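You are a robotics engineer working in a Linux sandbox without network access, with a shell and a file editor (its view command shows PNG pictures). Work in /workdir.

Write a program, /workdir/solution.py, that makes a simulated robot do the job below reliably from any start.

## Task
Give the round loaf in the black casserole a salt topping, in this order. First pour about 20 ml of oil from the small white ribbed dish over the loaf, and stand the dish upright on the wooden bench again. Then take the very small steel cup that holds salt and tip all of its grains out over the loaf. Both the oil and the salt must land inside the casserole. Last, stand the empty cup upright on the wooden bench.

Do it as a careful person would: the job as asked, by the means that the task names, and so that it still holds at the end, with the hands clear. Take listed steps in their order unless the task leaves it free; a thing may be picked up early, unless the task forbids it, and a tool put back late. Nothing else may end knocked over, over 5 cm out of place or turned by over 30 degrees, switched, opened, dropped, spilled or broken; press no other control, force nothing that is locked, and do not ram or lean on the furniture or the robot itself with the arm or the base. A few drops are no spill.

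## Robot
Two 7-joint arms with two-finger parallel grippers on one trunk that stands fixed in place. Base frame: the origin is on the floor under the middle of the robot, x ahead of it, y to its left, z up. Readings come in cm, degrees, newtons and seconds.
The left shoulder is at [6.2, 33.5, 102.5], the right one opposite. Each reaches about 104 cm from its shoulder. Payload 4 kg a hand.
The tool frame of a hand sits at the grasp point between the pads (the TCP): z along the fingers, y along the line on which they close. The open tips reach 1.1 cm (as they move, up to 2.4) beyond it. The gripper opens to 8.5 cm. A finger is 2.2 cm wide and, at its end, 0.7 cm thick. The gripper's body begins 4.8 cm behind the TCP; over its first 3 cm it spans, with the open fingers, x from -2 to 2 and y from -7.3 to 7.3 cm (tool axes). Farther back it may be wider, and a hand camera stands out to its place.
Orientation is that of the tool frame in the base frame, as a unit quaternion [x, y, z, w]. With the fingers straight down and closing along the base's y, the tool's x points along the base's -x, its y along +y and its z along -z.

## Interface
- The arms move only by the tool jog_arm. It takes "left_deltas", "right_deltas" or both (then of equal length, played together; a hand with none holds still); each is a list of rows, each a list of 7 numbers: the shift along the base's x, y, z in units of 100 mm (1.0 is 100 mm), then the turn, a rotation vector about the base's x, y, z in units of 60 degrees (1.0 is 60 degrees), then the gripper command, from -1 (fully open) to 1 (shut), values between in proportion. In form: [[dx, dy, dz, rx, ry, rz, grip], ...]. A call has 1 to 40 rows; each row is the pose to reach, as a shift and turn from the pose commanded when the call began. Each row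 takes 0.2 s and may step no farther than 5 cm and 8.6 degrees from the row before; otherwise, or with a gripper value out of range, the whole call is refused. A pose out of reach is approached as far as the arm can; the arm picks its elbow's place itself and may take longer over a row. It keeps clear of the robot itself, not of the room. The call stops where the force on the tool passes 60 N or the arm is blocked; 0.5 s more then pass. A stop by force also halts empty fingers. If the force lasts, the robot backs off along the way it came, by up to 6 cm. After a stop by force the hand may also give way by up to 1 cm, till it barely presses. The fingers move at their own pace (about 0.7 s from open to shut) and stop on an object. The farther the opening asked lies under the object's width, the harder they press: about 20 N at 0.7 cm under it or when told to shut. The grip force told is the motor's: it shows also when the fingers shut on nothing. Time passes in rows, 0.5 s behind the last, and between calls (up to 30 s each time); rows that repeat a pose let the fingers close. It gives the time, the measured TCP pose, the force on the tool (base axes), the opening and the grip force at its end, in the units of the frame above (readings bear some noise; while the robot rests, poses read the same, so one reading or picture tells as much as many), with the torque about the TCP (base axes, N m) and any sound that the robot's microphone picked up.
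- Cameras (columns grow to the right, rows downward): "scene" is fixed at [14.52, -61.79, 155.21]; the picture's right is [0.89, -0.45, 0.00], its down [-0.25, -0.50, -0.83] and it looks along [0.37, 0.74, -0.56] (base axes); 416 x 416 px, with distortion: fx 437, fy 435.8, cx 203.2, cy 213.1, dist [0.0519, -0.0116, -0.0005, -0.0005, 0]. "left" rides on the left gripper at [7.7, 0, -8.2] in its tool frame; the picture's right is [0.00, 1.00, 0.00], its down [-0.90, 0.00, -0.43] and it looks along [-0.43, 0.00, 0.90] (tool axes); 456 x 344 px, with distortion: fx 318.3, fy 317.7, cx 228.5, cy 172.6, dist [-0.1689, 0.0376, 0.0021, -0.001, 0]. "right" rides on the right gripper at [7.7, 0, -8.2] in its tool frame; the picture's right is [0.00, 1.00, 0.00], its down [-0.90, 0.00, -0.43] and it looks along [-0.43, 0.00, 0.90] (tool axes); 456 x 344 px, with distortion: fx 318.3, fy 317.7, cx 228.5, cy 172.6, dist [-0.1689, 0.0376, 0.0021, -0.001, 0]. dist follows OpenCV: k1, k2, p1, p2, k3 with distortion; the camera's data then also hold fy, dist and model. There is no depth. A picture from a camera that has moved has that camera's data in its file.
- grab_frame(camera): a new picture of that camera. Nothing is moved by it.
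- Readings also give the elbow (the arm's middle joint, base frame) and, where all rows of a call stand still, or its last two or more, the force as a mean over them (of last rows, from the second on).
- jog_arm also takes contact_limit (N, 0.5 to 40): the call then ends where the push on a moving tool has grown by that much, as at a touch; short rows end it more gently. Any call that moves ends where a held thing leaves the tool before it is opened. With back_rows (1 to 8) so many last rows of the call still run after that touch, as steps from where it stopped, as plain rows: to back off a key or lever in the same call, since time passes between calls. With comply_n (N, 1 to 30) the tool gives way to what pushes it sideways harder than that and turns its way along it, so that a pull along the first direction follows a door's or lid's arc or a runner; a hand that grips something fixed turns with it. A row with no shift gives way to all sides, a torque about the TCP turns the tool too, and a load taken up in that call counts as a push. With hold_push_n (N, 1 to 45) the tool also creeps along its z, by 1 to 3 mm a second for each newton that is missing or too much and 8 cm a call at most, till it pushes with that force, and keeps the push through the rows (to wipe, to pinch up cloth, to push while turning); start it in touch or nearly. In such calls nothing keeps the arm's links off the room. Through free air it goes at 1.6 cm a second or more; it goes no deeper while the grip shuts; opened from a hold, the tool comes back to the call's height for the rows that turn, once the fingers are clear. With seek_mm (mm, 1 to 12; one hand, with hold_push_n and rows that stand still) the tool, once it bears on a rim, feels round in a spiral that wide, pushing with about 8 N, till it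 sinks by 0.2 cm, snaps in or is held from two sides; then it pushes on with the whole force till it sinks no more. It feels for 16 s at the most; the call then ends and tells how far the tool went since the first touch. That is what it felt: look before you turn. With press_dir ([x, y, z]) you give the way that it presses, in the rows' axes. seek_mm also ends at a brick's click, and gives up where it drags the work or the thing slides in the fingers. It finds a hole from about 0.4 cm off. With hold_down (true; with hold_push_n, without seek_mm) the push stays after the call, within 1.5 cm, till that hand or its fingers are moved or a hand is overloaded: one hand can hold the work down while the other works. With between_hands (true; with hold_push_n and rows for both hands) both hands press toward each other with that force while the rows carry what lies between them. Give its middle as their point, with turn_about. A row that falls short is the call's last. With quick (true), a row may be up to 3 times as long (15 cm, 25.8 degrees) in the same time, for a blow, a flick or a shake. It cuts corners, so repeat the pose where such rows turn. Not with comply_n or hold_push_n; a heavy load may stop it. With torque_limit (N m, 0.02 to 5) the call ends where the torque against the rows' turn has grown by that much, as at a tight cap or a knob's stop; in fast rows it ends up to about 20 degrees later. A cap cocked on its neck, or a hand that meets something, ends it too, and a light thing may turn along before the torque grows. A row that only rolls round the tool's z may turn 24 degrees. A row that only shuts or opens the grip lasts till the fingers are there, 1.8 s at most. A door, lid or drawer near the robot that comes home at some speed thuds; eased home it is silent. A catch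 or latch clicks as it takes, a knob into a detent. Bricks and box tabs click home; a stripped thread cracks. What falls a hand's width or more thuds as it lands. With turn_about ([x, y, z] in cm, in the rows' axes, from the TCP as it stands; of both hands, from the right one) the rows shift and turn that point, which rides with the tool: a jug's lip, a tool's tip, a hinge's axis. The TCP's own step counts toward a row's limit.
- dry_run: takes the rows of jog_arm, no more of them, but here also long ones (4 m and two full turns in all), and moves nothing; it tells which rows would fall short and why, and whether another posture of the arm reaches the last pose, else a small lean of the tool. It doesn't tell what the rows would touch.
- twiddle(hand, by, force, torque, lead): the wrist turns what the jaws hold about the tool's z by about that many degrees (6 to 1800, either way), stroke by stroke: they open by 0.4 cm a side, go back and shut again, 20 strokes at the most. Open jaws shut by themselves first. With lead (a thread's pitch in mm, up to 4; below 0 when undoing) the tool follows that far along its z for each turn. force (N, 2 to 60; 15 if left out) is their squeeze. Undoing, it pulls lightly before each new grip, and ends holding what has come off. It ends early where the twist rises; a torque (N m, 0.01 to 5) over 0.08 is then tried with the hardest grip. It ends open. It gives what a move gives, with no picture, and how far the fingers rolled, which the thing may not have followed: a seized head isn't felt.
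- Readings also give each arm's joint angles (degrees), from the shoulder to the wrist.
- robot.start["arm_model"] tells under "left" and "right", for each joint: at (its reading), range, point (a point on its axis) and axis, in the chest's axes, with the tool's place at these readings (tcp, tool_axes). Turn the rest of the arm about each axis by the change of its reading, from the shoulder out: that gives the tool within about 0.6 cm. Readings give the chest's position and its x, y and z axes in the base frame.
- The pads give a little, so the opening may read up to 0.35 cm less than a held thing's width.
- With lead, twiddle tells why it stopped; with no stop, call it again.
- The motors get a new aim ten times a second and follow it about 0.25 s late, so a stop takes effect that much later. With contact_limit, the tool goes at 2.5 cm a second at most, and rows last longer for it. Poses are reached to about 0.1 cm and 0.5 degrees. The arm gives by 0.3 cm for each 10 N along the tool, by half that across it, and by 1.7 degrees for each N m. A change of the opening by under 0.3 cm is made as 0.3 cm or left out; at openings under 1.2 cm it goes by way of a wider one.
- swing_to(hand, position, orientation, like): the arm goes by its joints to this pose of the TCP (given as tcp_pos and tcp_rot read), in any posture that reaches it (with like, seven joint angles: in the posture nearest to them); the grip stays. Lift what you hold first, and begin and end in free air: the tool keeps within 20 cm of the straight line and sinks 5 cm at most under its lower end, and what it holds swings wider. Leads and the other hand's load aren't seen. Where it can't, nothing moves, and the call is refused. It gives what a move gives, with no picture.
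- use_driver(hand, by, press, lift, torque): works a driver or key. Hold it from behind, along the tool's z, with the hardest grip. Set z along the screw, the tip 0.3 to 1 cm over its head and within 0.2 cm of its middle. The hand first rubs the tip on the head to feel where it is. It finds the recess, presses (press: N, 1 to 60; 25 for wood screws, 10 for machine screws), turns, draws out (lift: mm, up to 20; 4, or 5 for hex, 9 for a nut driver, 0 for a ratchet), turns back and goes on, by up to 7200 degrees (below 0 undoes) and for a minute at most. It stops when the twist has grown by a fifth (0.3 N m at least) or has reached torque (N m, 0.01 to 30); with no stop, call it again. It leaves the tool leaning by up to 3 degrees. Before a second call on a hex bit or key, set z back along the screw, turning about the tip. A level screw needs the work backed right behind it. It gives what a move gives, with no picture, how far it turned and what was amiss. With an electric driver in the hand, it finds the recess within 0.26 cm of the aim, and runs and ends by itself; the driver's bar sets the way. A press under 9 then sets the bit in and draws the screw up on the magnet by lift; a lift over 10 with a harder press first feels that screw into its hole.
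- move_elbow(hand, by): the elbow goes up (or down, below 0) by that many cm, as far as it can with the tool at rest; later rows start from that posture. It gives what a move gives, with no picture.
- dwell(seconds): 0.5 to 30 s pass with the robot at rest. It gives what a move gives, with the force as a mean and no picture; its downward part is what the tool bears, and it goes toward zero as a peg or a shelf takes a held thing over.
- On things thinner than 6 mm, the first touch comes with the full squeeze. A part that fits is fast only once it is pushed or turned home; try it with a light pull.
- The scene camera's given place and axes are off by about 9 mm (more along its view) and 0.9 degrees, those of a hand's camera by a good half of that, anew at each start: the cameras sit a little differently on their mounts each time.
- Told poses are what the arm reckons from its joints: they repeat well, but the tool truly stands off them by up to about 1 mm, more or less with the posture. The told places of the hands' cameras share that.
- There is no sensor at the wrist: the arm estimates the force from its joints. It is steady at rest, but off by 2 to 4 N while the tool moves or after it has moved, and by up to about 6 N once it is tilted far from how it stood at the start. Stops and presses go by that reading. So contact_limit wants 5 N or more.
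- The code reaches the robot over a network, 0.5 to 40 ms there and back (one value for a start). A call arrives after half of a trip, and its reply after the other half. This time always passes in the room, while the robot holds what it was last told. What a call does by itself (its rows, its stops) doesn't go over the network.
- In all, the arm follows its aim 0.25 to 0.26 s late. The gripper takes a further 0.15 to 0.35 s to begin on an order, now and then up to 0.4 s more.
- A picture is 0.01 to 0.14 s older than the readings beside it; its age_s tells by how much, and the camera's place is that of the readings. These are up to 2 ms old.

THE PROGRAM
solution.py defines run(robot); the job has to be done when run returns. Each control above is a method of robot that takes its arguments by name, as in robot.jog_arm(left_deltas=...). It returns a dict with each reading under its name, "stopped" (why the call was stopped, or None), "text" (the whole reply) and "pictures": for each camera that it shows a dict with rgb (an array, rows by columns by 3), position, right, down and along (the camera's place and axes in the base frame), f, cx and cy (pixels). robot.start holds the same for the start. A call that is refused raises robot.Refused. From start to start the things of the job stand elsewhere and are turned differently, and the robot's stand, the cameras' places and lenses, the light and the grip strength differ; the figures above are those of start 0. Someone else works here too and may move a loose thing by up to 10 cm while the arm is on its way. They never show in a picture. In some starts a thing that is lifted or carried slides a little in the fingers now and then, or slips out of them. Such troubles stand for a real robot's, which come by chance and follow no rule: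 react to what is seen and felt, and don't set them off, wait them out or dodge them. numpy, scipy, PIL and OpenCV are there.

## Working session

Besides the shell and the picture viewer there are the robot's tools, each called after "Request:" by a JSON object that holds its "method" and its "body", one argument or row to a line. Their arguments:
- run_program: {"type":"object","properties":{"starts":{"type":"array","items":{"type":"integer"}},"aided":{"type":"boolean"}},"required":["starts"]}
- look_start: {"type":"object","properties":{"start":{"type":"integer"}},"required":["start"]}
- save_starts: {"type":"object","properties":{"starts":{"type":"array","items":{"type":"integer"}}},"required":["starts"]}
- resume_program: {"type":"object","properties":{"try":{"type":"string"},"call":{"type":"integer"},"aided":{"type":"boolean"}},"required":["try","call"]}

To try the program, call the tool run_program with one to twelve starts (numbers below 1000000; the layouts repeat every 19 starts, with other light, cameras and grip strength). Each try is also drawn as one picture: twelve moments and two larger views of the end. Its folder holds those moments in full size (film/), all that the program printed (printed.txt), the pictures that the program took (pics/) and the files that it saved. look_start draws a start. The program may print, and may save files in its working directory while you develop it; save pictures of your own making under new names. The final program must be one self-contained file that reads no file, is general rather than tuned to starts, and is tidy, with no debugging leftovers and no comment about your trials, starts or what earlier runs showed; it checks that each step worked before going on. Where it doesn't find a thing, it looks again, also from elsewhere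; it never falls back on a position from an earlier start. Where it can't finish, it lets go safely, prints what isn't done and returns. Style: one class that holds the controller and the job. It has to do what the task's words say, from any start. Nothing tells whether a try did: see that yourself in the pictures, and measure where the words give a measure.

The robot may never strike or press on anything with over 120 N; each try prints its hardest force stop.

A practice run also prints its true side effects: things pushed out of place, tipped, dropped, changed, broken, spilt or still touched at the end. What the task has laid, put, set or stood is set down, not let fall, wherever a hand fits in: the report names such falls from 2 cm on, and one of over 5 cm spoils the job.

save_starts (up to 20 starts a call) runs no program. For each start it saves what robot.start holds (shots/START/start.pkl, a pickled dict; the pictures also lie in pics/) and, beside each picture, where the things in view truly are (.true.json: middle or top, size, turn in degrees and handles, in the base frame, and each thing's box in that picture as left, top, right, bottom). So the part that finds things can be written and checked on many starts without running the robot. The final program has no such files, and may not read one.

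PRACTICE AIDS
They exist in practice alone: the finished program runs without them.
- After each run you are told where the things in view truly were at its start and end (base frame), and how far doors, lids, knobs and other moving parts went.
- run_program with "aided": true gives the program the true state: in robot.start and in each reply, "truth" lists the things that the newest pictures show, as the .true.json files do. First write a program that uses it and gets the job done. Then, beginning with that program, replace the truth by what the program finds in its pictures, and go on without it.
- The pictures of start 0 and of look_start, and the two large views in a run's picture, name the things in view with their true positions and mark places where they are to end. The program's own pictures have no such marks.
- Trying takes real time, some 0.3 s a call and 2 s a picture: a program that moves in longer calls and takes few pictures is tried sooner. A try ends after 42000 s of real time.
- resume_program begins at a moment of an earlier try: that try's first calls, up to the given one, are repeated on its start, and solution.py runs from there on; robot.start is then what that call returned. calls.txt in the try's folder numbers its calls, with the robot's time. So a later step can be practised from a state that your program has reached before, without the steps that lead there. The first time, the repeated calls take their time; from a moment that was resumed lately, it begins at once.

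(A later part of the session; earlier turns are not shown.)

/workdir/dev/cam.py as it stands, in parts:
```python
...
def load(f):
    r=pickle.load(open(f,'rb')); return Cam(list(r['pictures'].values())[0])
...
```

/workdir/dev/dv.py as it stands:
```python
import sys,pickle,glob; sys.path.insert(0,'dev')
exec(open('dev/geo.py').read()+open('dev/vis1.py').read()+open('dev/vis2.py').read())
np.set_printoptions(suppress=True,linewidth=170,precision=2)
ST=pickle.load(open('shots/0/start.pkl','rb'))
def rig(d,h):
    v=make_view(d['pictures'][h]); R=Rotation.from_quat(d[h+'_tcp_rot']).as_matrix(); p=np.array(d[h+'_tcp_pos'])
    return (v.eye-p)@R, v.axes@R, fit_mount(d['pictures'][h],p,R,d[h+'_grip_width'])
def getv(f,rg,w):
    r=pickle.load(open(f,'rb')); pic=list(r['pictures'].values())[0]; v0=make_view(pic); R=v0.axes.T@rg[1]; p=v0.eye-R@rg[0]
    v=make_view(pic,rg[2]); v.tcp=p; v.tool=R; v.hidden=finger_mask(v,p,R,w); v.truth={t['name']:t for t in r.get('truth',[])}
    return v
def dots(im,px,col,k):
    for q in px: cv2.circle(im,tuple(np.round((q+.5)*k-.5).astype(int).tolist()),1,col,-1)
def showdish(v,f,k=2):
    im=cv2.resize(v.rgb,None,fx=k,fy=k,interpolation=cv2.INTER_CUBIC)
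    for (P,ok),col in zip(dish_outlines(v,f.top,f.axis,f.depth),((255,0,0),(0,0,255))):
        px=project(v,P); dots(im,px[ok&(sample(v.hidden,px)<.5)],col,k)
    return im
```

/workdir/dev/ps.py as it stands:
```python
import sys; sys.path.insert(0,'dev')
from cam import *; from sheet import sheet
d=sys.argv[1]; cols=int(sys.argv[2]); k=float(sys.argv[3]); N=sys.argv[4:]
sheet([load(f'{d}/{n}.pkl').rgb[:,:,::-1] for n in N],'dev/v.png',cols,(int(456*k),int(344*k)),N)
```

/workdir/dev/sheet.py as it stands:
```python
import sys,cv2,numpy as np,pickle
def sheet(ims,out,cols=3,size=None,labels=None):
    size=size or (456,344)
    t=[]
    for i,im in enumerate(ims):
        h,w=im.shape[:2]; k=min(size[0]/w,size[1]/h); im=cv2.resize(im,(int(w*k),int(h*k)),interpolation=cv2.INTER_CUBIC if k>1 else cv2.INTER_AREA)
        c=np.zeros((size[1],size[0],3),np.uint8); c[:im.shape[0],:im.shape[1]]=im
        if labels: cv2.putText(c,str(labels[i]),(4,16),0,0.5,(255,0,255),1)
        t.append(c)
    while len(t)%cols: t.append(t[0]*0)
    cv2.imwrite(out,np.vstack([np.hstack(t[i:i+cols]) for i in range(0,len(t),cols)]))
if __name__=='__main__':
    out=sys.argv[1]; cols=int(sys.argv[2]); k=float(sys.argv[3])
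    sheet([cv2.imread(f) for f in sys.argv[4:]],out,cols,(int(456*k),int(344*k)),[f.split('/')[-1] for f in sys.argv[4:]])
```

Request:
{"method": "run_program", "body": {
  "starts": [0,8,19],
  "aided": true
}}

```text
start 0: the program ran to its end; ended at 61 s after 44 calls; force stops 0; side effects: none; picture: runs/008_start0/film.png
truly, at the start (base frame, cm): oil dish middle [51.4, -25.1, 89.3], turned -65.0 degrees; casserole middle [57.0, 2.0, 92.6], turned 0.0 degrees; steel measuring cup middle [49.9, 26.3, 88.5], turned -107.0 degrees; jar lid middle [50.4, 37.0, 102.7], turned -90.0 degrees; cream mug middle [61.0, 35.4, 102.5], turned 100.0 degrees; wide starter jar middle [50.4, 37.0, 95.2], turned -90.0 degrees; sourdough loaf middle [56.9, 2.0, 91.0]; small ribbed bowl lid middle [63.6, 31.9, 96.9], turned -90.0 degrees
truly, at the end (base frame, cm): oil dish middle [51.4, -25.1, 89.3], turned -65.0 degrees; casserole middle [57.0, 2.0, 92.6], turned 0.0 degrees; steel measuring cup middle [50.0, 26.3, 88.5], turned -110.0 degrees; sourdough loaf middle [56.9, 2.0, 91.0]; process poster board middle [79.7, -4.4, 123.0], turned -90.0 degrees; small ribbed bowl lid middle [63.6, 31.9, 96.9], turned -90.0 degrees; small ribbed bowl middle [63.6, 31.9, 92.2], turned -90.0 degrees; wide starter jar middle [50.4, 37.0, 95.2], turned -90.0 degrees; salt jar lid middle [56.7, -52.0, 94.7], turned -90.0 degrees
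.6, -4.1] [0.21, -0.49, -0.08] 5.25 18.6
left err [-0.03  0.07  0.04] 0.07 [15.3, -0.4, -15.5, 118.1, 52.6, 43.5, -84.4] [-3.3, 1.9, -2.8] [-0.11, -0.62, -0.52] 5.25 21.4
   * 108.0 3 -109.0 [-2.06  0.05  2.38] 21.4 5.25 19.5
left err [ 0.01 -0.05  0.  ] 0.21 [17.6, 15.5, -25.4, 100.0, 44.8, 29.3, -52.0] [1.1, 0.1, -2.0] [-0.15, 0.0, -0.32] 5.25 24.8
   * 108.5 3 -149.0 [-2.05 -0.01  2.33] 24.8 5.25 20.3
   * 108.4 74 72.0 [-2.07  0.19  2.3 ] 30.5 5.25 19.9
left err [-0.05 -0.03  0.05] 0.29 [-5.7, 24.1, -60.8, 99.5, 66.8, 41.9, 102.3] [0.8, 0.0, -3.2] [-0.1, -0.31, -0.09] 5.25 32.6
   * 108.6 84 78.0 [-2.1   0.23  2.25] 32.6 5.25 19.5
left err [ 0.    0.05 -0.01] 0.16 [-1.7, 19.8, -52.7, 109.8, 90.1, 32.7, 76.5] [-0.2, -1.7, -1.6] [0.05, -0.22, 0.02] 5.25 34.8
   * 108.5 93 84.0 [-2.04  0.16  2.28] 34.8 5.25 20.0
left err [0.03 0.03 0.  ] 0.18 [-0.2, 22.0, -52.8, 118.8, 120.4, 41.0, 46.8] [-1.4, 0.2, -1.9] [-0.16, -0.25, -0.15] 5.25 37.1
   * 108.5 103 89.0 [-1.99  0.14  2.27] 37.1 5.25 19.1
left err [-0.02  0.01 -0.07] 0.3 [1.7, 28.4, -53.5, 126.3, 138.7, 58.5, 31.7] [-0.6, 0.2, -3.3] [-0.22, -0.24, -0.11] 5.25 39.2
   * 108.4 113 94.0 [-2.09  0.19  2.25] 39.2 5.25 19.8
left err [-0.05 -0.01  0.08] 0.15 [6.7, 36.2, -49.7, 131.0, 150.1, 78.0, 24.8] [0.4, 0.1, -4.1] [-0.14, -0.59, -0.02] 5.25 41.5
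   * 108.6 123 97.0 [-2.09  0.21  2.24] 41.5 5.25 20.4
left err [0.1  0.   0.04] 0.26 [-6.0, 24.6, -61.3, 99.1, 66.7, 42.3, 102.9] [-2.1, -0.2, -1.9] [-0.2, -0.55, -0.07] 5.25 43.9
   * 108.5 7 -149.0 [-2.05  0.08  2.27] 49.6 5.25 19.6
left err [-0.03  0.04  0.01] 0.29 [14.2, -0.5, -16.4, 118.3, 52.5, 42.9, -84.3] [-1.1, 0.6, -2.0] [-0.1, -0.35, -0.31] 5.25 52.1
left err [ 0.24 -0.22  0.53] 0.9 [18.0, 22.3, -17.1, 135.5, 102.6, 41.7, -145.9] [0.2, 1.7, 9.8] [-0.15, -0.23, -0.44] 5.25 54.5
STOP stopped in row 3 (left hand): the force on the tool changed by as much as was asked; the commanded pose now lies on the row's line, as far along as the tool got
left err [ 0.16 -0.14  1.41] 0.44 [17.7, 22.2, -17.1, 135.5, 102.2, 41.2, -145.3] [-1.4, 1.1, -3.2] [-0.13, -0.33, -0.31] 5.25 55.6
left err [-0.07  0.05  0.02] 0.43 [17.7, 22.0, -17.0, 135.2, 101.2, 40.9, -144.0] [-1.8, 0.4, -2.4] [-0.09, -0.34, -0.26] 7.04 56.9
left err [-0.05 -0.11  0.06] 0.37 [10.2, -2.5, -19.9, 112.3, 45.5, 48.2, -75.2] [-2.3, 0.4, -3.1] [0.04, -0.52, -0.25] 7.04 58.8
left err [ 0.09  0.02 -0.1 ] 0.16 [16.4, 19.6, -28.3, 73.3, 19.5, 66.6, -25.6] [-2.1, 0.2, -1.8] [-0.22, -0.25, -0.18] 7.04 60.8

start 8: the program ran to its end; ended at 63 s after 44 calls; force stops 0; side effects: none; picture: runs/008_start8/film.png
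truly, at the start (base frame, cm): oil dish middle [47.8, -18.9, 89.3], turned -61.0 degrees; casserole middle [57.0, 7.0, 92.6], turned 0.0 degrees; steel measuring cup middle [43.2, 30.5, 88.5], turned 85.0 degrees; jar lid middle [50.4, 42.0, 102.7], turned -90.0 degrees; sourdough loaf middle [56.9, 7.0, 91.0]; cream mug middle [61.0, 40.4, 102.5], turned 100.0 degrees; wide starter jar middle [50.4, 42.0, 95.2], turned -90.0 degrees; small ribbed bowl lid middle [63.6, 36.9, 96.9], turned -90.0 degrees
truly, at the end (base frame, cm): oil dish middle [47.8, -18.9, 89.3], turned -61.0 degrees; casserole middle [57.0, 7.0, 92.6], turned 0.0 degrees; steel measuring cup middle [43.2, 30.6, 88.5], turned 85.0 degrees; sourdough loaf middle [56.9, 7.0, 91.0]; process poster board middle [79.7, 0.6, 123.0], turned -90.0 degrees; cream mug middle [61.0, 40.4, 102.5], turned 100.0 degrees; small ribbed bowl lid middle [63.6, 36.9, 96.9], turned -90.0 degrees; jar lid middle [50.4, 42.0, 102.7], turned -90.0 degrees; small ribbed bowl middle [63.6, 36.9, 92.2], turned -90.0 degrees; wide starter jar middle [50.4, 42.0, 95.2], turned -90.0 degrees; salt jar lid middle [56.7, -47.0, 94.7], turned -90.0 degrees; salt jar middle [56.7, -47.0, 91.1], turned -90.0 degrees; recipe sign middle [76.6, -32.7, 104.0], turned -90.0 degrees
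9.5, 63.8, -155.7] [0.4, -0.2, 2.0] [-0.17, 0.15, 0.01] 5.33 17.9
   * 89.6 0 85.0 [-0.81 -0.01  0.77] 17.9 5.33 24.4
left err [-0.01 -0.02  0.07] 0.2 [8.7, 21.7, -38.5, 131.6, 72.3, 63.3, -144.7] [0.1, -0.9, 0.4] [0.1, -0.02, 0.05] 5.33 19.7
left err [-0.01  0.    0.  ] 0.49 [0.3, 1.9, -39.6, 116.1, 50.7, 67.7, -107.9] [-0.8, -0.3, 0.6] [-0.01, 0.1, -0.18] 5.33 22.6
   * 108.0 1 86.0 [-0.77  0.    0.79] 22.6 5.33 24.5
left err [0.04 0.06 0.02] 0.2 [-9.0, 15.9, -50.1, 104.2, 51.3, 29.6, -52.7] [-1.7, -0.2, 0.0] [0.05, -0.21, -0.01] 5.33 26.2
   * 108.5 0 20.0 [-0.83 -0.02  0.76] 26.2 5.33 24.8
   * 108.4 79 -113.0 [-0.71 -0.01  0.76] 31.9 5.33 24.3
left err [-0.09  0.07  0.05] 0.17 [-24.2, 34.6, -86.3, 103.9, 78.6, 53.4, 99.8] [-1.2, -0.4, -0.1] [0.06, -0.04, 0.12] 5.33 34.3
   * 108.6 89 -103.0 [-0.69  0.06  0.73] 34.3 5.33 24.7
left err [0.03 0.   0.02] 0.25 [-25.8, 31.9, -83.8, 114.4, 98.8, 46.6, 79.0] [-0.2, -0.5, 0.2] [0.08, -0.09, -0.11] 5.33 36.7
   * 108.5 100 -94.0 [-0.7   0.06  0.84] 36.7 5.33 24.7
left err [-0.03 -0.03 -0.07] 0.31 [-23.9, 34.1, -82.0, 123.2, 120.9, 52.8, 58.7] [-0.9, 0.7, 2.0] [0.1, 0.19, -0.13] 5.33 38.9
   * 108.4 109 -87.0 [-0.66  0.05  0.73] 38.9 5.33 25.2
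left err [0.01 0.06 0.02] 0.17 [-18.9, 40.0, -77.9, 131.1, 139.8, 67.8, 45.3] [-1.6, -1.4, 2.2] [0.18, 0.22, 0.17] 5.33 41.3
   * 108.5 119 -81.0 [-0.71  0.03  0.74] 41.3 5.33 24.6
left err [ 0.02 -0.03  0.01] 0.12 [-11.8, 46.9, -70.2, 136.2, 154.7, 84.9, 38.6] [-0.3, -0.6, 0.7] [0.01, 0.12, 0.07] 5.33 43.5
   * 108.5 129 -75.0 [-0.66 -0.01  0.74] 43.5 5.33 24.2
left err [ 0.02 -0.04 -0.01] 0.14 [-23.7, 33.0, -84.0, 103.9, 77.5, 51.1, 100.2] [-0.6, -0.1, 1.0] [0.07, 0.02, 0.09] 5.33 45.6
   * 108.6 0 20.0 [-0.83 -0.01  0.81] 51.4 5.33 25.2
left err [-0.03  0.07  0.  ] 0.26 [-3.5, 2.2, -43.6, 116.1, 51.1, 68.2, -107.8] [-1.5, 0.8, 1.7] [-0.11, -0.11, -0.16] 5.33 54.1
left err [-0.02 -0.1  -0.06] 0.25 [8.0, 28.8, -41.5, 133.7, 78.2, 66.3, -154.3] [0.1, -0.7, 2.5] [0.05, 0.12, 0.07] 5.33 56.5
left err [0.04 0.06 0.03] 0.35 [8.5, 30.4, -40.8, 134.2, 79.8, 66.2, -155.8] [0.4, -2.0, 1.8] [0.15, 0.17, 0.23] 5.33 57.4
left err [0. 0. 0.] 0.23 [8.5, 30.4, -40.7, 134.2, 79.8, 66.3, -156.0] [0.4, -2.0, 2.1] [0.13, 0.17, 0.25] 7.01 58.9
left err [0.   0.04 0.07] 0.25 [-5.9, -1.1, -43.6, 110.9, 47.1, 70.5, -99.3] [0.6, -0.2, 1.7] [-0.04, 0.13, 0.02] 7.01 60.8
left err [ 0.03 -0.04 -0.1 ] 0.09 [-6.3, 20.4, -53.3, 78.2, 27.6, 66.8, -27.9] [-0.4, -1.0, -0.2] [0.03, -0.14, 0.04] 7.01 63.3

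start 19: the program ran to its end; ended at 62 s after 44 calls; force stops 0; side effects: none; picture: runs/008_start19/film.png
truly, at the start (base frame, cm): oil dish middle [51.4, -25.1, 89.3], turned -65.0 degrees; casserole middle [57.0, 2.0, 92.6], turned 0.0 degrees; timber bench top [63.0, -60.0, 87.0], turned -90.0 degrees; steel measuring cup middle [49.9, 26.3, 88.5], turned -107.0 degrees; jar lid middle [50.4, 37.0, 102.7], turned -90.0 degrees; cream mug middle [61.0, 35.4, 102.5], turned 100.0 degrees; wide starter jar middle [50.4, 37.0, 95.2], turned -90.0 degrees; sourdough loaf middle [56.9, 2.0, 91.0]; small ribbed bowl lid middle [63.6, 31.9, 96.9], turned -90.0 degrees; process poster board middle [79.7, -4.4, 123.0], turned -90.0 degrees
truly, at the end (base frame, cm): oil dish middle [51.4, -25.1, 89.3], turned -65.0 degrees; casserole middle [57.0, 2.0, 92.6], turned 0.0 degrees; timber bench top [63.0, -60.0, 87.0], turned -90.0 degrees; steel measuring cup middle [49.9, 26.3, 88.5], turned -108.0 degrees; sourdough loaf middle [56.9, 2.0, 91.0]; process poster board middle [79.7, -4.4, 123.0], turned -90.0 degrees; cream mug middle [61.0, 35.4, 102.5], turned 100.0 degrees; small ribbed bowl lid middle [63.6, 31.9, 96.9], turned -90.0 degrees; jar lid middle [50.4, 37.0, 102.7], turned -90.0 degrees; small ribbed bowl middle [63.6, 31.9, 92.2], turned -90.0 degrees; wide starter jar middle [50.4, 37.0, 95.2], turned -90.0 degrees; salt jar lid middle [56.7, -52.0, 94.7], turned -90.0 degrees
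3, 39.4, -150.7] [1.3, -1.0, 1.7] [0.01, 0.16, 0.36] 5.24 17.2
   * 89.7 0 -108.0 [-0.83 -0.02  0.87] 17.2 5.24 38.0
left err [ 0.06 -0.05  0.02] 0.3 [23.7, 16.5, -8.7, 133.6, 93.2, 35.9, -134.9] [-0.1, 0.3, 0.6] [-0.15, -0.01, -0.03] 5.24 19.0
left err [-0.02  0.02  0.01] 0.24 [20.3, -0.4, -10.8, 118.2, 53.0, 43.8, -84.8] [-0.1, -0.3, 1.3] [-0.05, 0.05, 0.06] 5.24 22.0
   * 108.0 0 -108.0 [-0.78  0.03  0.79] 22.0 5.24 37.8
left err [ 0.05 -0.02 -0.06] 0.37 [20.8, 15.0, -21.0, 100.2, 41.9, 28.2, -49.5] [-0.6, 0.1, 1.4] [0.05, 0.09, 0.12] 5.24 25.4
   * 108.4 0 -148.0 [-0.84  0.    0.77] 25.4 5.24 37.7
   * 108.5 80 71.0 [-0.88  0.01  0.81] 31.1 5.24 37.9
left err [-0.01 -0.01  0.03] 0.44 [-4.2, 22.8, -57.4, 99.2, 63.3, 39.9, 105.2] [-0.3, -0.6, 1.9] [0.24, 0.23, 0.13] 5.24 33.3
   * 108.5 89 77.0 [-0.8  -0.03  0.82] 33.3 5.24 38.2
left err [0.08 0.02 0.03] 0.45 [1.9, 18.4, -47.6, 110.1, 90.2, 30.6, 74.9] [1.6, -0.7, 2.9] [0.14, 0.38, 0.27] 5.24 35.7
   * 108.5 100 83.0 [-0.88  0.02  0.77] 35.7 5.24 37.3
left err [-0.05  0.    0.01] 0.26 [2.7, 20.3, -48.3, 118.9, 120.7, 38.6, 45.3] [0.0, -0.7, 2.7] [0.1, 0.33, 0.31] 5.24 38.0
   * 108.5 109 88.0 [-0.82  0.03  0.79] 38.0 5.24 37.5
left err [ 0.03 -0.04 -0.05] 0.18 [4.4, 26.8, -49.5, 126.1, 138.9, 56.8, 30.0] [-0.8, -1.7, 3.7] [0.29, 0.4, 0.4] 5.24 40.4
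   * 108.4 119 92.0 [-0.9   0.03  0.76] 40.4 5.24 37.7
left err [-0.06  0.04  0.  ] 0.28 [8.8, 35.1, -46.3, 131.3, 150.7, 77.3, 22.5] [-0.9, -0.8, 3.3] [0.44, 0.32, 0.23] 5.24 42.8
   * 108.5 130 96.0 [-0.88  0.01  0.79] 42.8 5.24 37.4
left err [ 0.06 -0.03  0.02] 0.14 [-6.6, 25.0, -62.5, 99.3, 67.7, 42.8, 102.0] [-0.7, -2.1, -0.5] [0.24, -0.32, 0.29] 5.24 45.2
   * 108.5 1 -148.0 [-0.84  0.    0.75] 50.9 5.24 37.2
left err [0.04 0.05 0.04] 0.3 [13.1, -0.4, -17.4, 118.0, 52.2, 43.1, -83.8] [-1.5, -1.5, 2.5] [0.15, -0.01, 0.23] 5.24 53.3
left err [-0.06 -0.1  -0.13] 0.42 [16.9, 23.2, -18.6, 135.8, 102.9, 42.5, -146.2] [-0.1, -0.8, 2.3] [-0.04, 0.2, 0.15] 5.24 55.8
left err [-0.04  0.12  0.05] 0.42 [16.4, 24.6, -18.6, 136.3, 105.0, 42.8, -149.0] [-0.1, -1.1, 1.7] [0.12, 0.33, 0.17] 5.24 56.8
left err [ 0.11 -0.08  0.02] 0.0 [16.4, 24.7, -18.6, 136.1, 104.9, 42.8, -148.8] [-0.2, -0.5, 1.8] [0.04, 0.32, 0.14] 7.0 58.1
left err [-0.06  0.    0.01] 0.29 [12.8, -3.0, -16.9, 113.0, 45.7, 47.1, -75.1] [0.0, -1.0, 2.0] [-0.19, 0.12, 0.05] 7.0 60.2
left err [-0.03 -0.   -0.04] 0.44 [18.4, 19.1, -25.4, 73.5, 18.4, 66.3, -24.5] [1.0, -0.5, 1.1] [0.14, 0.16, 0.08] 7.0 62.3
```

```bash
cd /workdir; grep '\*' runs/008_start0/printed.txt; python3 dev/ps.py runs/008_start8 4 0.8 c0 c1 c2 p80 p90 p100 p110 p120 p130 s130 e0 e2; cp dev/v.png dev/v2.png;  python3 dev/ps.py runs/008_start0 4 0.8 c0 c1 c2 c3 p90 p100 p110 p120 p130 s130 e0 e2
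```

```text
   * 89.7 0 -107.0 [-0.82 -0.    0.89] 16.8 5.25 20.0
   * 108.0 3 -109.0 [-2.06  0.05  2.38] 21.4 5.25 19.5
   * 108.5 3 -149.0 [-2.05 -0.01  2.33] 24.8 5.25 20.3
   * 108.4 74 72.0 [-2.07  0.19  2.3 ] 30.5 5.25 19.9
   * 108.6 84 78.0 [-2.1   0.23  2.25] 32.6 5.25 19.5
   * 108.5 93 84.0 [-2.04  0.16  2.28] 34.8 5.25 20.0
   * 108.5 103 89.0 [-1.99  0.14  2.27] 37.1 5.25 19.1
   * 108.4 113 94.0 [-2.09  0.19  2.25] 39.2 5.25 19.8
   * 108.6 123 97.0 [-2.09  0.21  2.24] 41.5 5.25 20.4
   * 108.5 7 -149.0 [-2.05  0.08  2.27] 49.6 5.25 19.6
```

View /workdir/dev/v2.png

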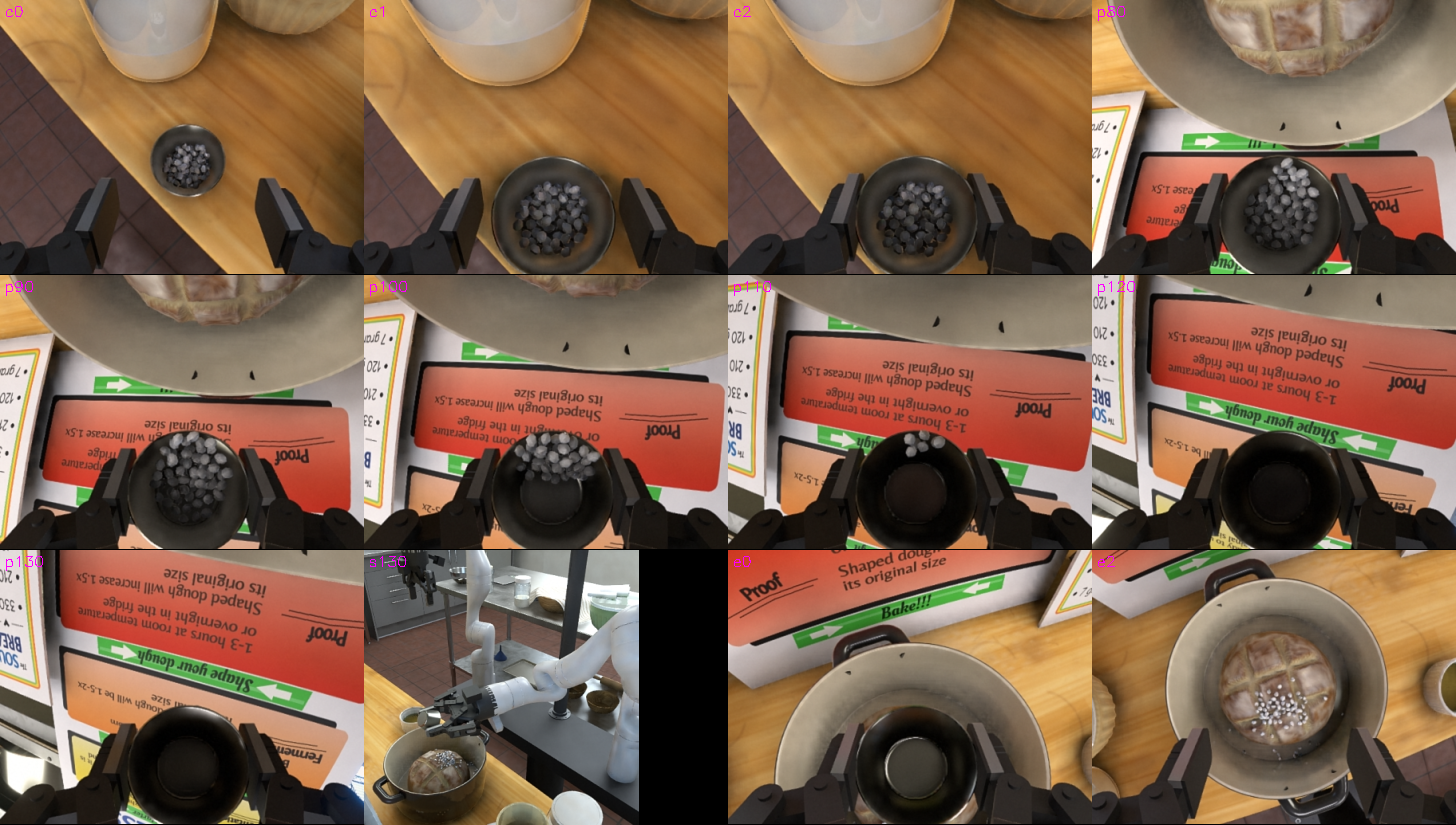

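View /workdir/dev/v.png

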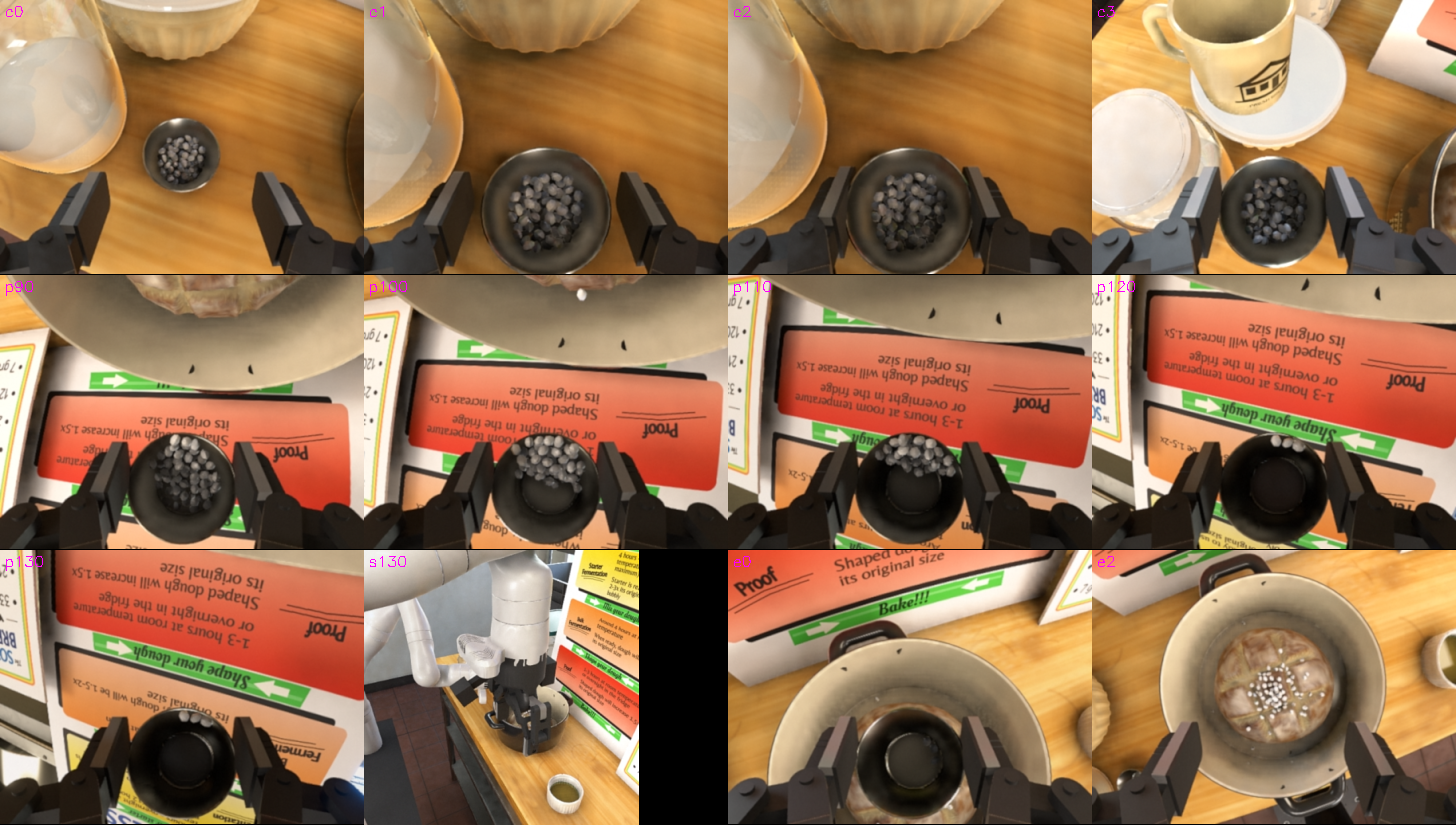

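```bash
cd /workdir; cat > dev/truths.py <<'EOF'
import json,glob,numpy as np
def truth(s):
    T={}
    for f in glob.glob(f'shots/{s}/pics/*.true.json'):
        for t in json.load(open(f))['things']: T[t['name']]=t
    return T
if __name__=='__main__':
    for s in range(19):
        T=truth(s); p=np.array(T['casserole']['centre']); g=lambda n:(np.round(np.array(T[n]['centre'])-p,1)[:2],T[n]['size']) if n in T else None
        print(s,p,T['casserole']['yaw'],g('oil dish'),g('steel measuring cup'))
EOF
python3 dev/truths.py; grep -v '^right err' runs/005_start0/printed.txt | head -40
cat > dev/t10.py <<'EOF'
exec(open('dev/dv.py').read())
from sheet import sheet
def chroma(rgb):
    l=np.log(cv2.GaussianBlur(rgb,(0,0),1.0).astype(np.float32)+4)
    return l[...,0]-l[...,1],l[...,1]-l[...,2],l[...,1]
ims=[]
for s in range(19):
    d=pickle.load(open(f'shots/{s}/start.pkl','rb'))
    for h in('left','right'):
        rgb=d['pictures'][h]['rgb']; u,v,g=chroma(rgb)
        m=(v>0.4)&(u>0.1)&(g>np.log(70))
        c=np.array([np.median(x[m]) for x in(u,v,g)]); print(s,h,c,np.array([np.percentile(x[m]-k,q) for x,k in zip((u,v,g),c) for q in(3,97)]))
        if s in(0,3,10,12,14,17):
            ims.append(rgb[:,:,::-1]); ims.append(np.clip(np.dstack([128+(g-c[2])*60,128+(v-c[1])*150,128+(u-c[0])*400]),0,255).astype(np.uint8))
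sheet(ims,'dev/v.png',4,(400,260))
EOF
python3 dev/t10.py
```

```text
0 [57.   2.  92.6] 0.0 (array([ -5.6, -27.1]), [9.0, 8.8, 4.6]) (array([-7.1, 24.3]), [5.4, 5.3, 3.1])
1 [52.   7.  92.6] 0.0 (array([  3.7, -20.8]), [9.0, 8.8, 4.6]) (array([-11.6,  24. ]), [5.4, 5.3, 3.1])
2 [57.  12.  92.6] 0.0 (array([ -7.5, -28.2]), [9.0, 8.8, 4.6]) (array([-13.6,  16.9]), [5.4, 5.3, 3.1])
3 [52.   2.  92.6] 0.0 (array([-11.3, -24.7]), [9.0, 8.8, 4.6]) (array([-10.1,  22.4]), [5.4, 5.3, 3.1])
4 [57.   7.  92.6] 0.0 (array([ -3.8, -42.3]), [9.0, 8.8, 4.6]) (array([-11.4,  24.2]), [5.4, 5.3, 3.1])
5 [62.   7.  92.6] 0.0 (array([-12.5, -31.8]), [9.0, 8.8, 4.6]) (array([-3.9, 17.6]), [5.4, 5.3, 3.1])
6 [52.   7.  92.6] 0.0 (array([  1.7, -23.2]), [9.0, 8.8, 4.6]) (array([-9.3, 24. ]), [5.4, 5.3, 3.1])
7 [62.  12.  92.6] 0.0 (array([  4.5, -36.2]), [9.0, 8.8, 4.6]) (array([-6.3, 19.8]), [5.4, 5.3, 3.1])
8 [57.   7.  92.6] 0.0 (array([ -9.2, -25.9]), [9.0, 8.8, 4.6]) (array([-13.8,  23.5]), [5.4, 5.3, 3.1])
9 [57.   7.  92.6] 0.0 (array([-10.1, -37.5]), [9.0, 8.8, 4.6]) (array([-10.6,  19. ]), [5.4, 5.3, 3.1])
10 [52.  12.  92.6] 0.0 (array([ -9.3, -22.2]), [9.0, 8.8, 4.6]) (array([-13.4,  18.7]), [5.4, 5.3, 3.1])
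11 [57.   7.  92.6] 0.0 (array([  3.6, -32.1]), [9.0, 8.8, 4.6]) (array([-6.6, 19.2]), [5.4, 5.3, 3.1])
12 [52.   7.  92.6] 0.0 (array([  5.7, -39.5]), [9.0, 8.8, 4.6]) (array([-8. , 23.1]), [5.4, 5.3, 3.1])
13 [57.  12.  92.6] 0.0 (array([  3.3, -19.9]), [9.0, 8.8, 4.6]) (array([-7.4, 20.5]), [5.4, 5.3, 3.1])
14 [62.   2.  92.6] 0.0 (array([ -1.4, -31.9]), [9.0, 8.8, 4.6]) (array([-0.6, 17.3]), [5.4, 5.3, 3.1])
15 [57.   7.  92.6] 0.0 (array([ -9.3, -27.2]), [9.0, 8.8, 4.6]) (array([-14.8,  19.5]), [5.4, 5.3, 3.1])
16 [57.  12.  92.6] 0.0 (array([ -1.9, -19.3]), [9.0, 8.8, 4.6]) (array([-12.,  23.]), [5.4, 5.3, 3.1])
17 [57.   7.  92.6] 0.0 (array([  0., -34.]), [9.0, 8.8, 4.6]) (array([-10.2,  18.1]), [5.4, 5.3, 3.1])
18 [62.   7.  92.6] 0.0 (array([  1.7, -24. ]), [9.0, 8.8, 4.6]) (array([-11.8,  18.3]), [5.4, 5.3, 3.1])
BETA 0 19.8 {'centre': [51.4, -25.2, 89.4], 'yaw': -64.0, 'tilt': 1, 'foot_top_z': [87.0, 91.7]}
   * 5 -63.0 [-0.07 -4.01  3.27] 13.7 0.61
   * 5 -63.0 [-0.07 -4.01  3.27] 13.7 0.61
   * 10 -67.0 [ 0.03 -3.66  4.73] 18.9 0.56
   * 10 -67.0 [ 0.   -3.7   4.77] 30.6 0.56
   * 10 -67.0 [-0.06 -3.7   4.83] 42.3 0.56
   * 10 -67.0 [-0.05 -3.67  4.84] 54.1 0.56
STOP stopped in row 4 (right hand): the force on the tool changed by as much as was asked; the commanded pose now lies on the row's line, as far along as the tool got
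BETA 12 19.3 {'centre': [51.5, -25.3, 89.3], 'yaw': -68.0, 'tilt': 0, 'foot_top_z': [87.0, 91.6]}
   * 2 -67.0 [-0.28 -4.01  3.23] 73.7 0.61
   * 2 -67.0 [-0.28 -4.01  3.23] 73.7 0.61
   * 2 -67.0 [-0.32 -4.05  3.15] 79.0 0.61
   * 6 -67.0 [-0.16 -3.97  3.38] 92.3 0.56
   * 5 -67.0 [-0.2  -4.    3.36] 104.0 0.56
   * 5 -67.0 [-0.26 -3.99  3.37] 115.7 0.56
STOP stopped in row 3 (right hand): the force on the tool changed by as much as was asked; the commanded pose now lies on the row's line, as far along as the tool got
BETA 20 19.6 {'centre': [51.8, -25.6, 89.3], 'yaw': -69.0, 'tilt': 0, 'foot_top_z': [87.0, 91.6]}
   * 6 -68.0 [-0.62 -3.93  3.51] 135.3 0.67
   * 6 -68.0 [-0.62 -3.93  3.51] 135.3 0.67
   * 9 -69.0 [-0.5  -3.88  3.72] 140.4 0.61
   * 10 -69.0 [-0.41 -3.91  3.84] 152.0 0.61
   * 11 -68.0 [-0.41 -3.93  4.15] 163.6 0.56
   * 12 -68.0 [-0.36 -3.9   4.14] 175.4 0.56
STOP stopped in row 4 (right hand): the force on the tool changed by as much as was asked; the commanded pose now lies on the row's line, as far along as the tool got
BETA 28 20.0 {'centre': [51.7, -25.7, 89.3], 'yaw': -63.0, 'tilt': 0, 'foot_top_z': [87.0, 91.6]}
   * 3 -63.0 [-0.98 -3.94  3.23] 195.3 0.72
   * 3 -63.0 [-0.98 -3.94  3.23] 195.3 0.72
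   * 3 -63.0 [-0.97 -3.96  3.19] 200.5 0.72
   * 3 -63.0 [-1.03 -3.96  3.2 ] 212.1 0.72
   * 3 -63.0 [-0.9  -4.    3.16] 223.7 0.67
   * 3 -63.0 [-1.01 -4.04  3.23] 235.3 0.67
0 left [0.32 0.67 5.17] [-0.18  0.11 -0.22  0.21 -0.68  0.25]
0 right [0.31 0.64 5.02] [-0.1   0.11 -0.17  0.23 -0.61  0.19]
1 left [0.33 0.6  4.98] [-0.12  0.1  -0.15  0.17 -0.53  0.36]
1 right [0.27 0.58 4.95] [-0.07  0.08 -0.13  0.17 -0.55  0.18]
2 left [0.29 0.56 4.83] [-0.08  0.11 -0.12  0.3  -0.48  0.28]
2 right [0.3  0.57 4.86] [-0.06  0.09 -0.12  0.19 -0.53  0.19]
3 left [0.29 0.58 4.82] [-0.09  0.09 -0.13  0.16 -0.45  0.3 ]
3 right [0.33 0.61 4.83] [-0.07  0.09 -0.13  0.17 -0.5   0.21]
4 left [0.36 0.67 4.98] [-0.15  0.11 -0.19  0.2  -0.61  0.37]
4 right [0.27 0.61 5.08] [-0.07  0.09 -0.15  0.26 -0.67  0.18]
5 left [0.27 0.62 4.9 ] [-0.08  0.11 -0.14  0.33 -0.55  0.29]
5 right [0.3  0.62 5.06] [-0.07  0.11 -0.15  0.32 -0.65  0.15]
6 left [0.28 0.58 4.81] [-0.09  0.1  -0.14  0.17 -0.48  0.34]
6 right [0.33 0.6  4.95] [-0.06  0.09 -0.14  0.16 -0.54  0.18]
7 left [0.27 0.63 4.87] [-0.08  0.11 -0.14  0.35 -0.52  0.28]
7 right [0.26 0.61 5.04] [-0.06  0.11 -0.15  0.33 -0.62  0.17]
8 left [0.32 0.6  4.89] [-0.08  0.1  -0.13  0.23 -0.52  0.36]
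8 right [0.29 0.58 4.97] [-0.07  0.09 -0.13  0.19 -0.59  0.18]
9 left [0.28 0.63 4.88] [-0.12  0.1  -0.19  0.22 -0.51  0.31]
9 right [0.27 0.62 5.16] [-0.09  0.09 -0.16  0.21 -0.73  0.17]
10 left [0.29 0.61 4.96] [-0.12  0.1  -0.16  0.18 -0.54  0.4 ]
10 right [0.44 0.71 4.85] [-0.08  0.08 -0.17  0.17 -0.5   0.18]
11 left [0.26 0.55 4.94] [-0.07  0.1  -0.11  0.21 -0.53  0.28]
11 right [0.26 0.58 5.04] [-0.06  0.09 -0.14  0.2  -0.61  0.17]
12 left [0.33 0.65 4.88] [-0.09  0.09 -0.2   0.17 -0.54  0.28]
12 right [0.28 0.62 4.92] [-0.05  0.07 -0.14  0.16 -0.54  0.17]
13 left [0.19 0.54 5.09] [-0.07  0.1  -0.11  0.28 -0.59  0.29]
13 right [0.26 0.57 5.12] [-0.06  0.09 -0.13  0.19 -0.67  0.16]
14 left [0.31 0.65 5.1 ] [-0.12  0.1  -0.19  0.28 -0.65  0.26]
14 right [0.28 0.63 5.08] [-0.1   0.11 -0.16  0.29 -0.7   0.19]
15 left [0.31 0.59 5.02] [-0.1   0.1  -0.15  0.24 -0.59  0.32]
15 right [0.3  0.56 4.99] [-0.07  0.09 -0.13  0.19 -0.57  0.17]
16 left [0.33 0.62 4.8 ] [-0.08  0.1  -0.16  0.3  -0.49  0.35]
16 right [0.3  0.6  4.91] [-0.06  0.09 -0.13  0.2  -0.58  0.18]
17 left [0.29 0.66 4.92] [-0.1   0.1  -0.19  0.21 -0.56  0.28]
17 right [0.3  0.66 4.98] [-0.07  0.09 -0.17  0.21 -0.61  0.18]
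18 left [0.29 0.58 5.09] [-0.14  0.12 -0.16  0.32 -0.6   0.26]
18 right [0.24 0.56 5.29] [-0.13  0.15 -0.12  0.34 -0.86  0.15]
```

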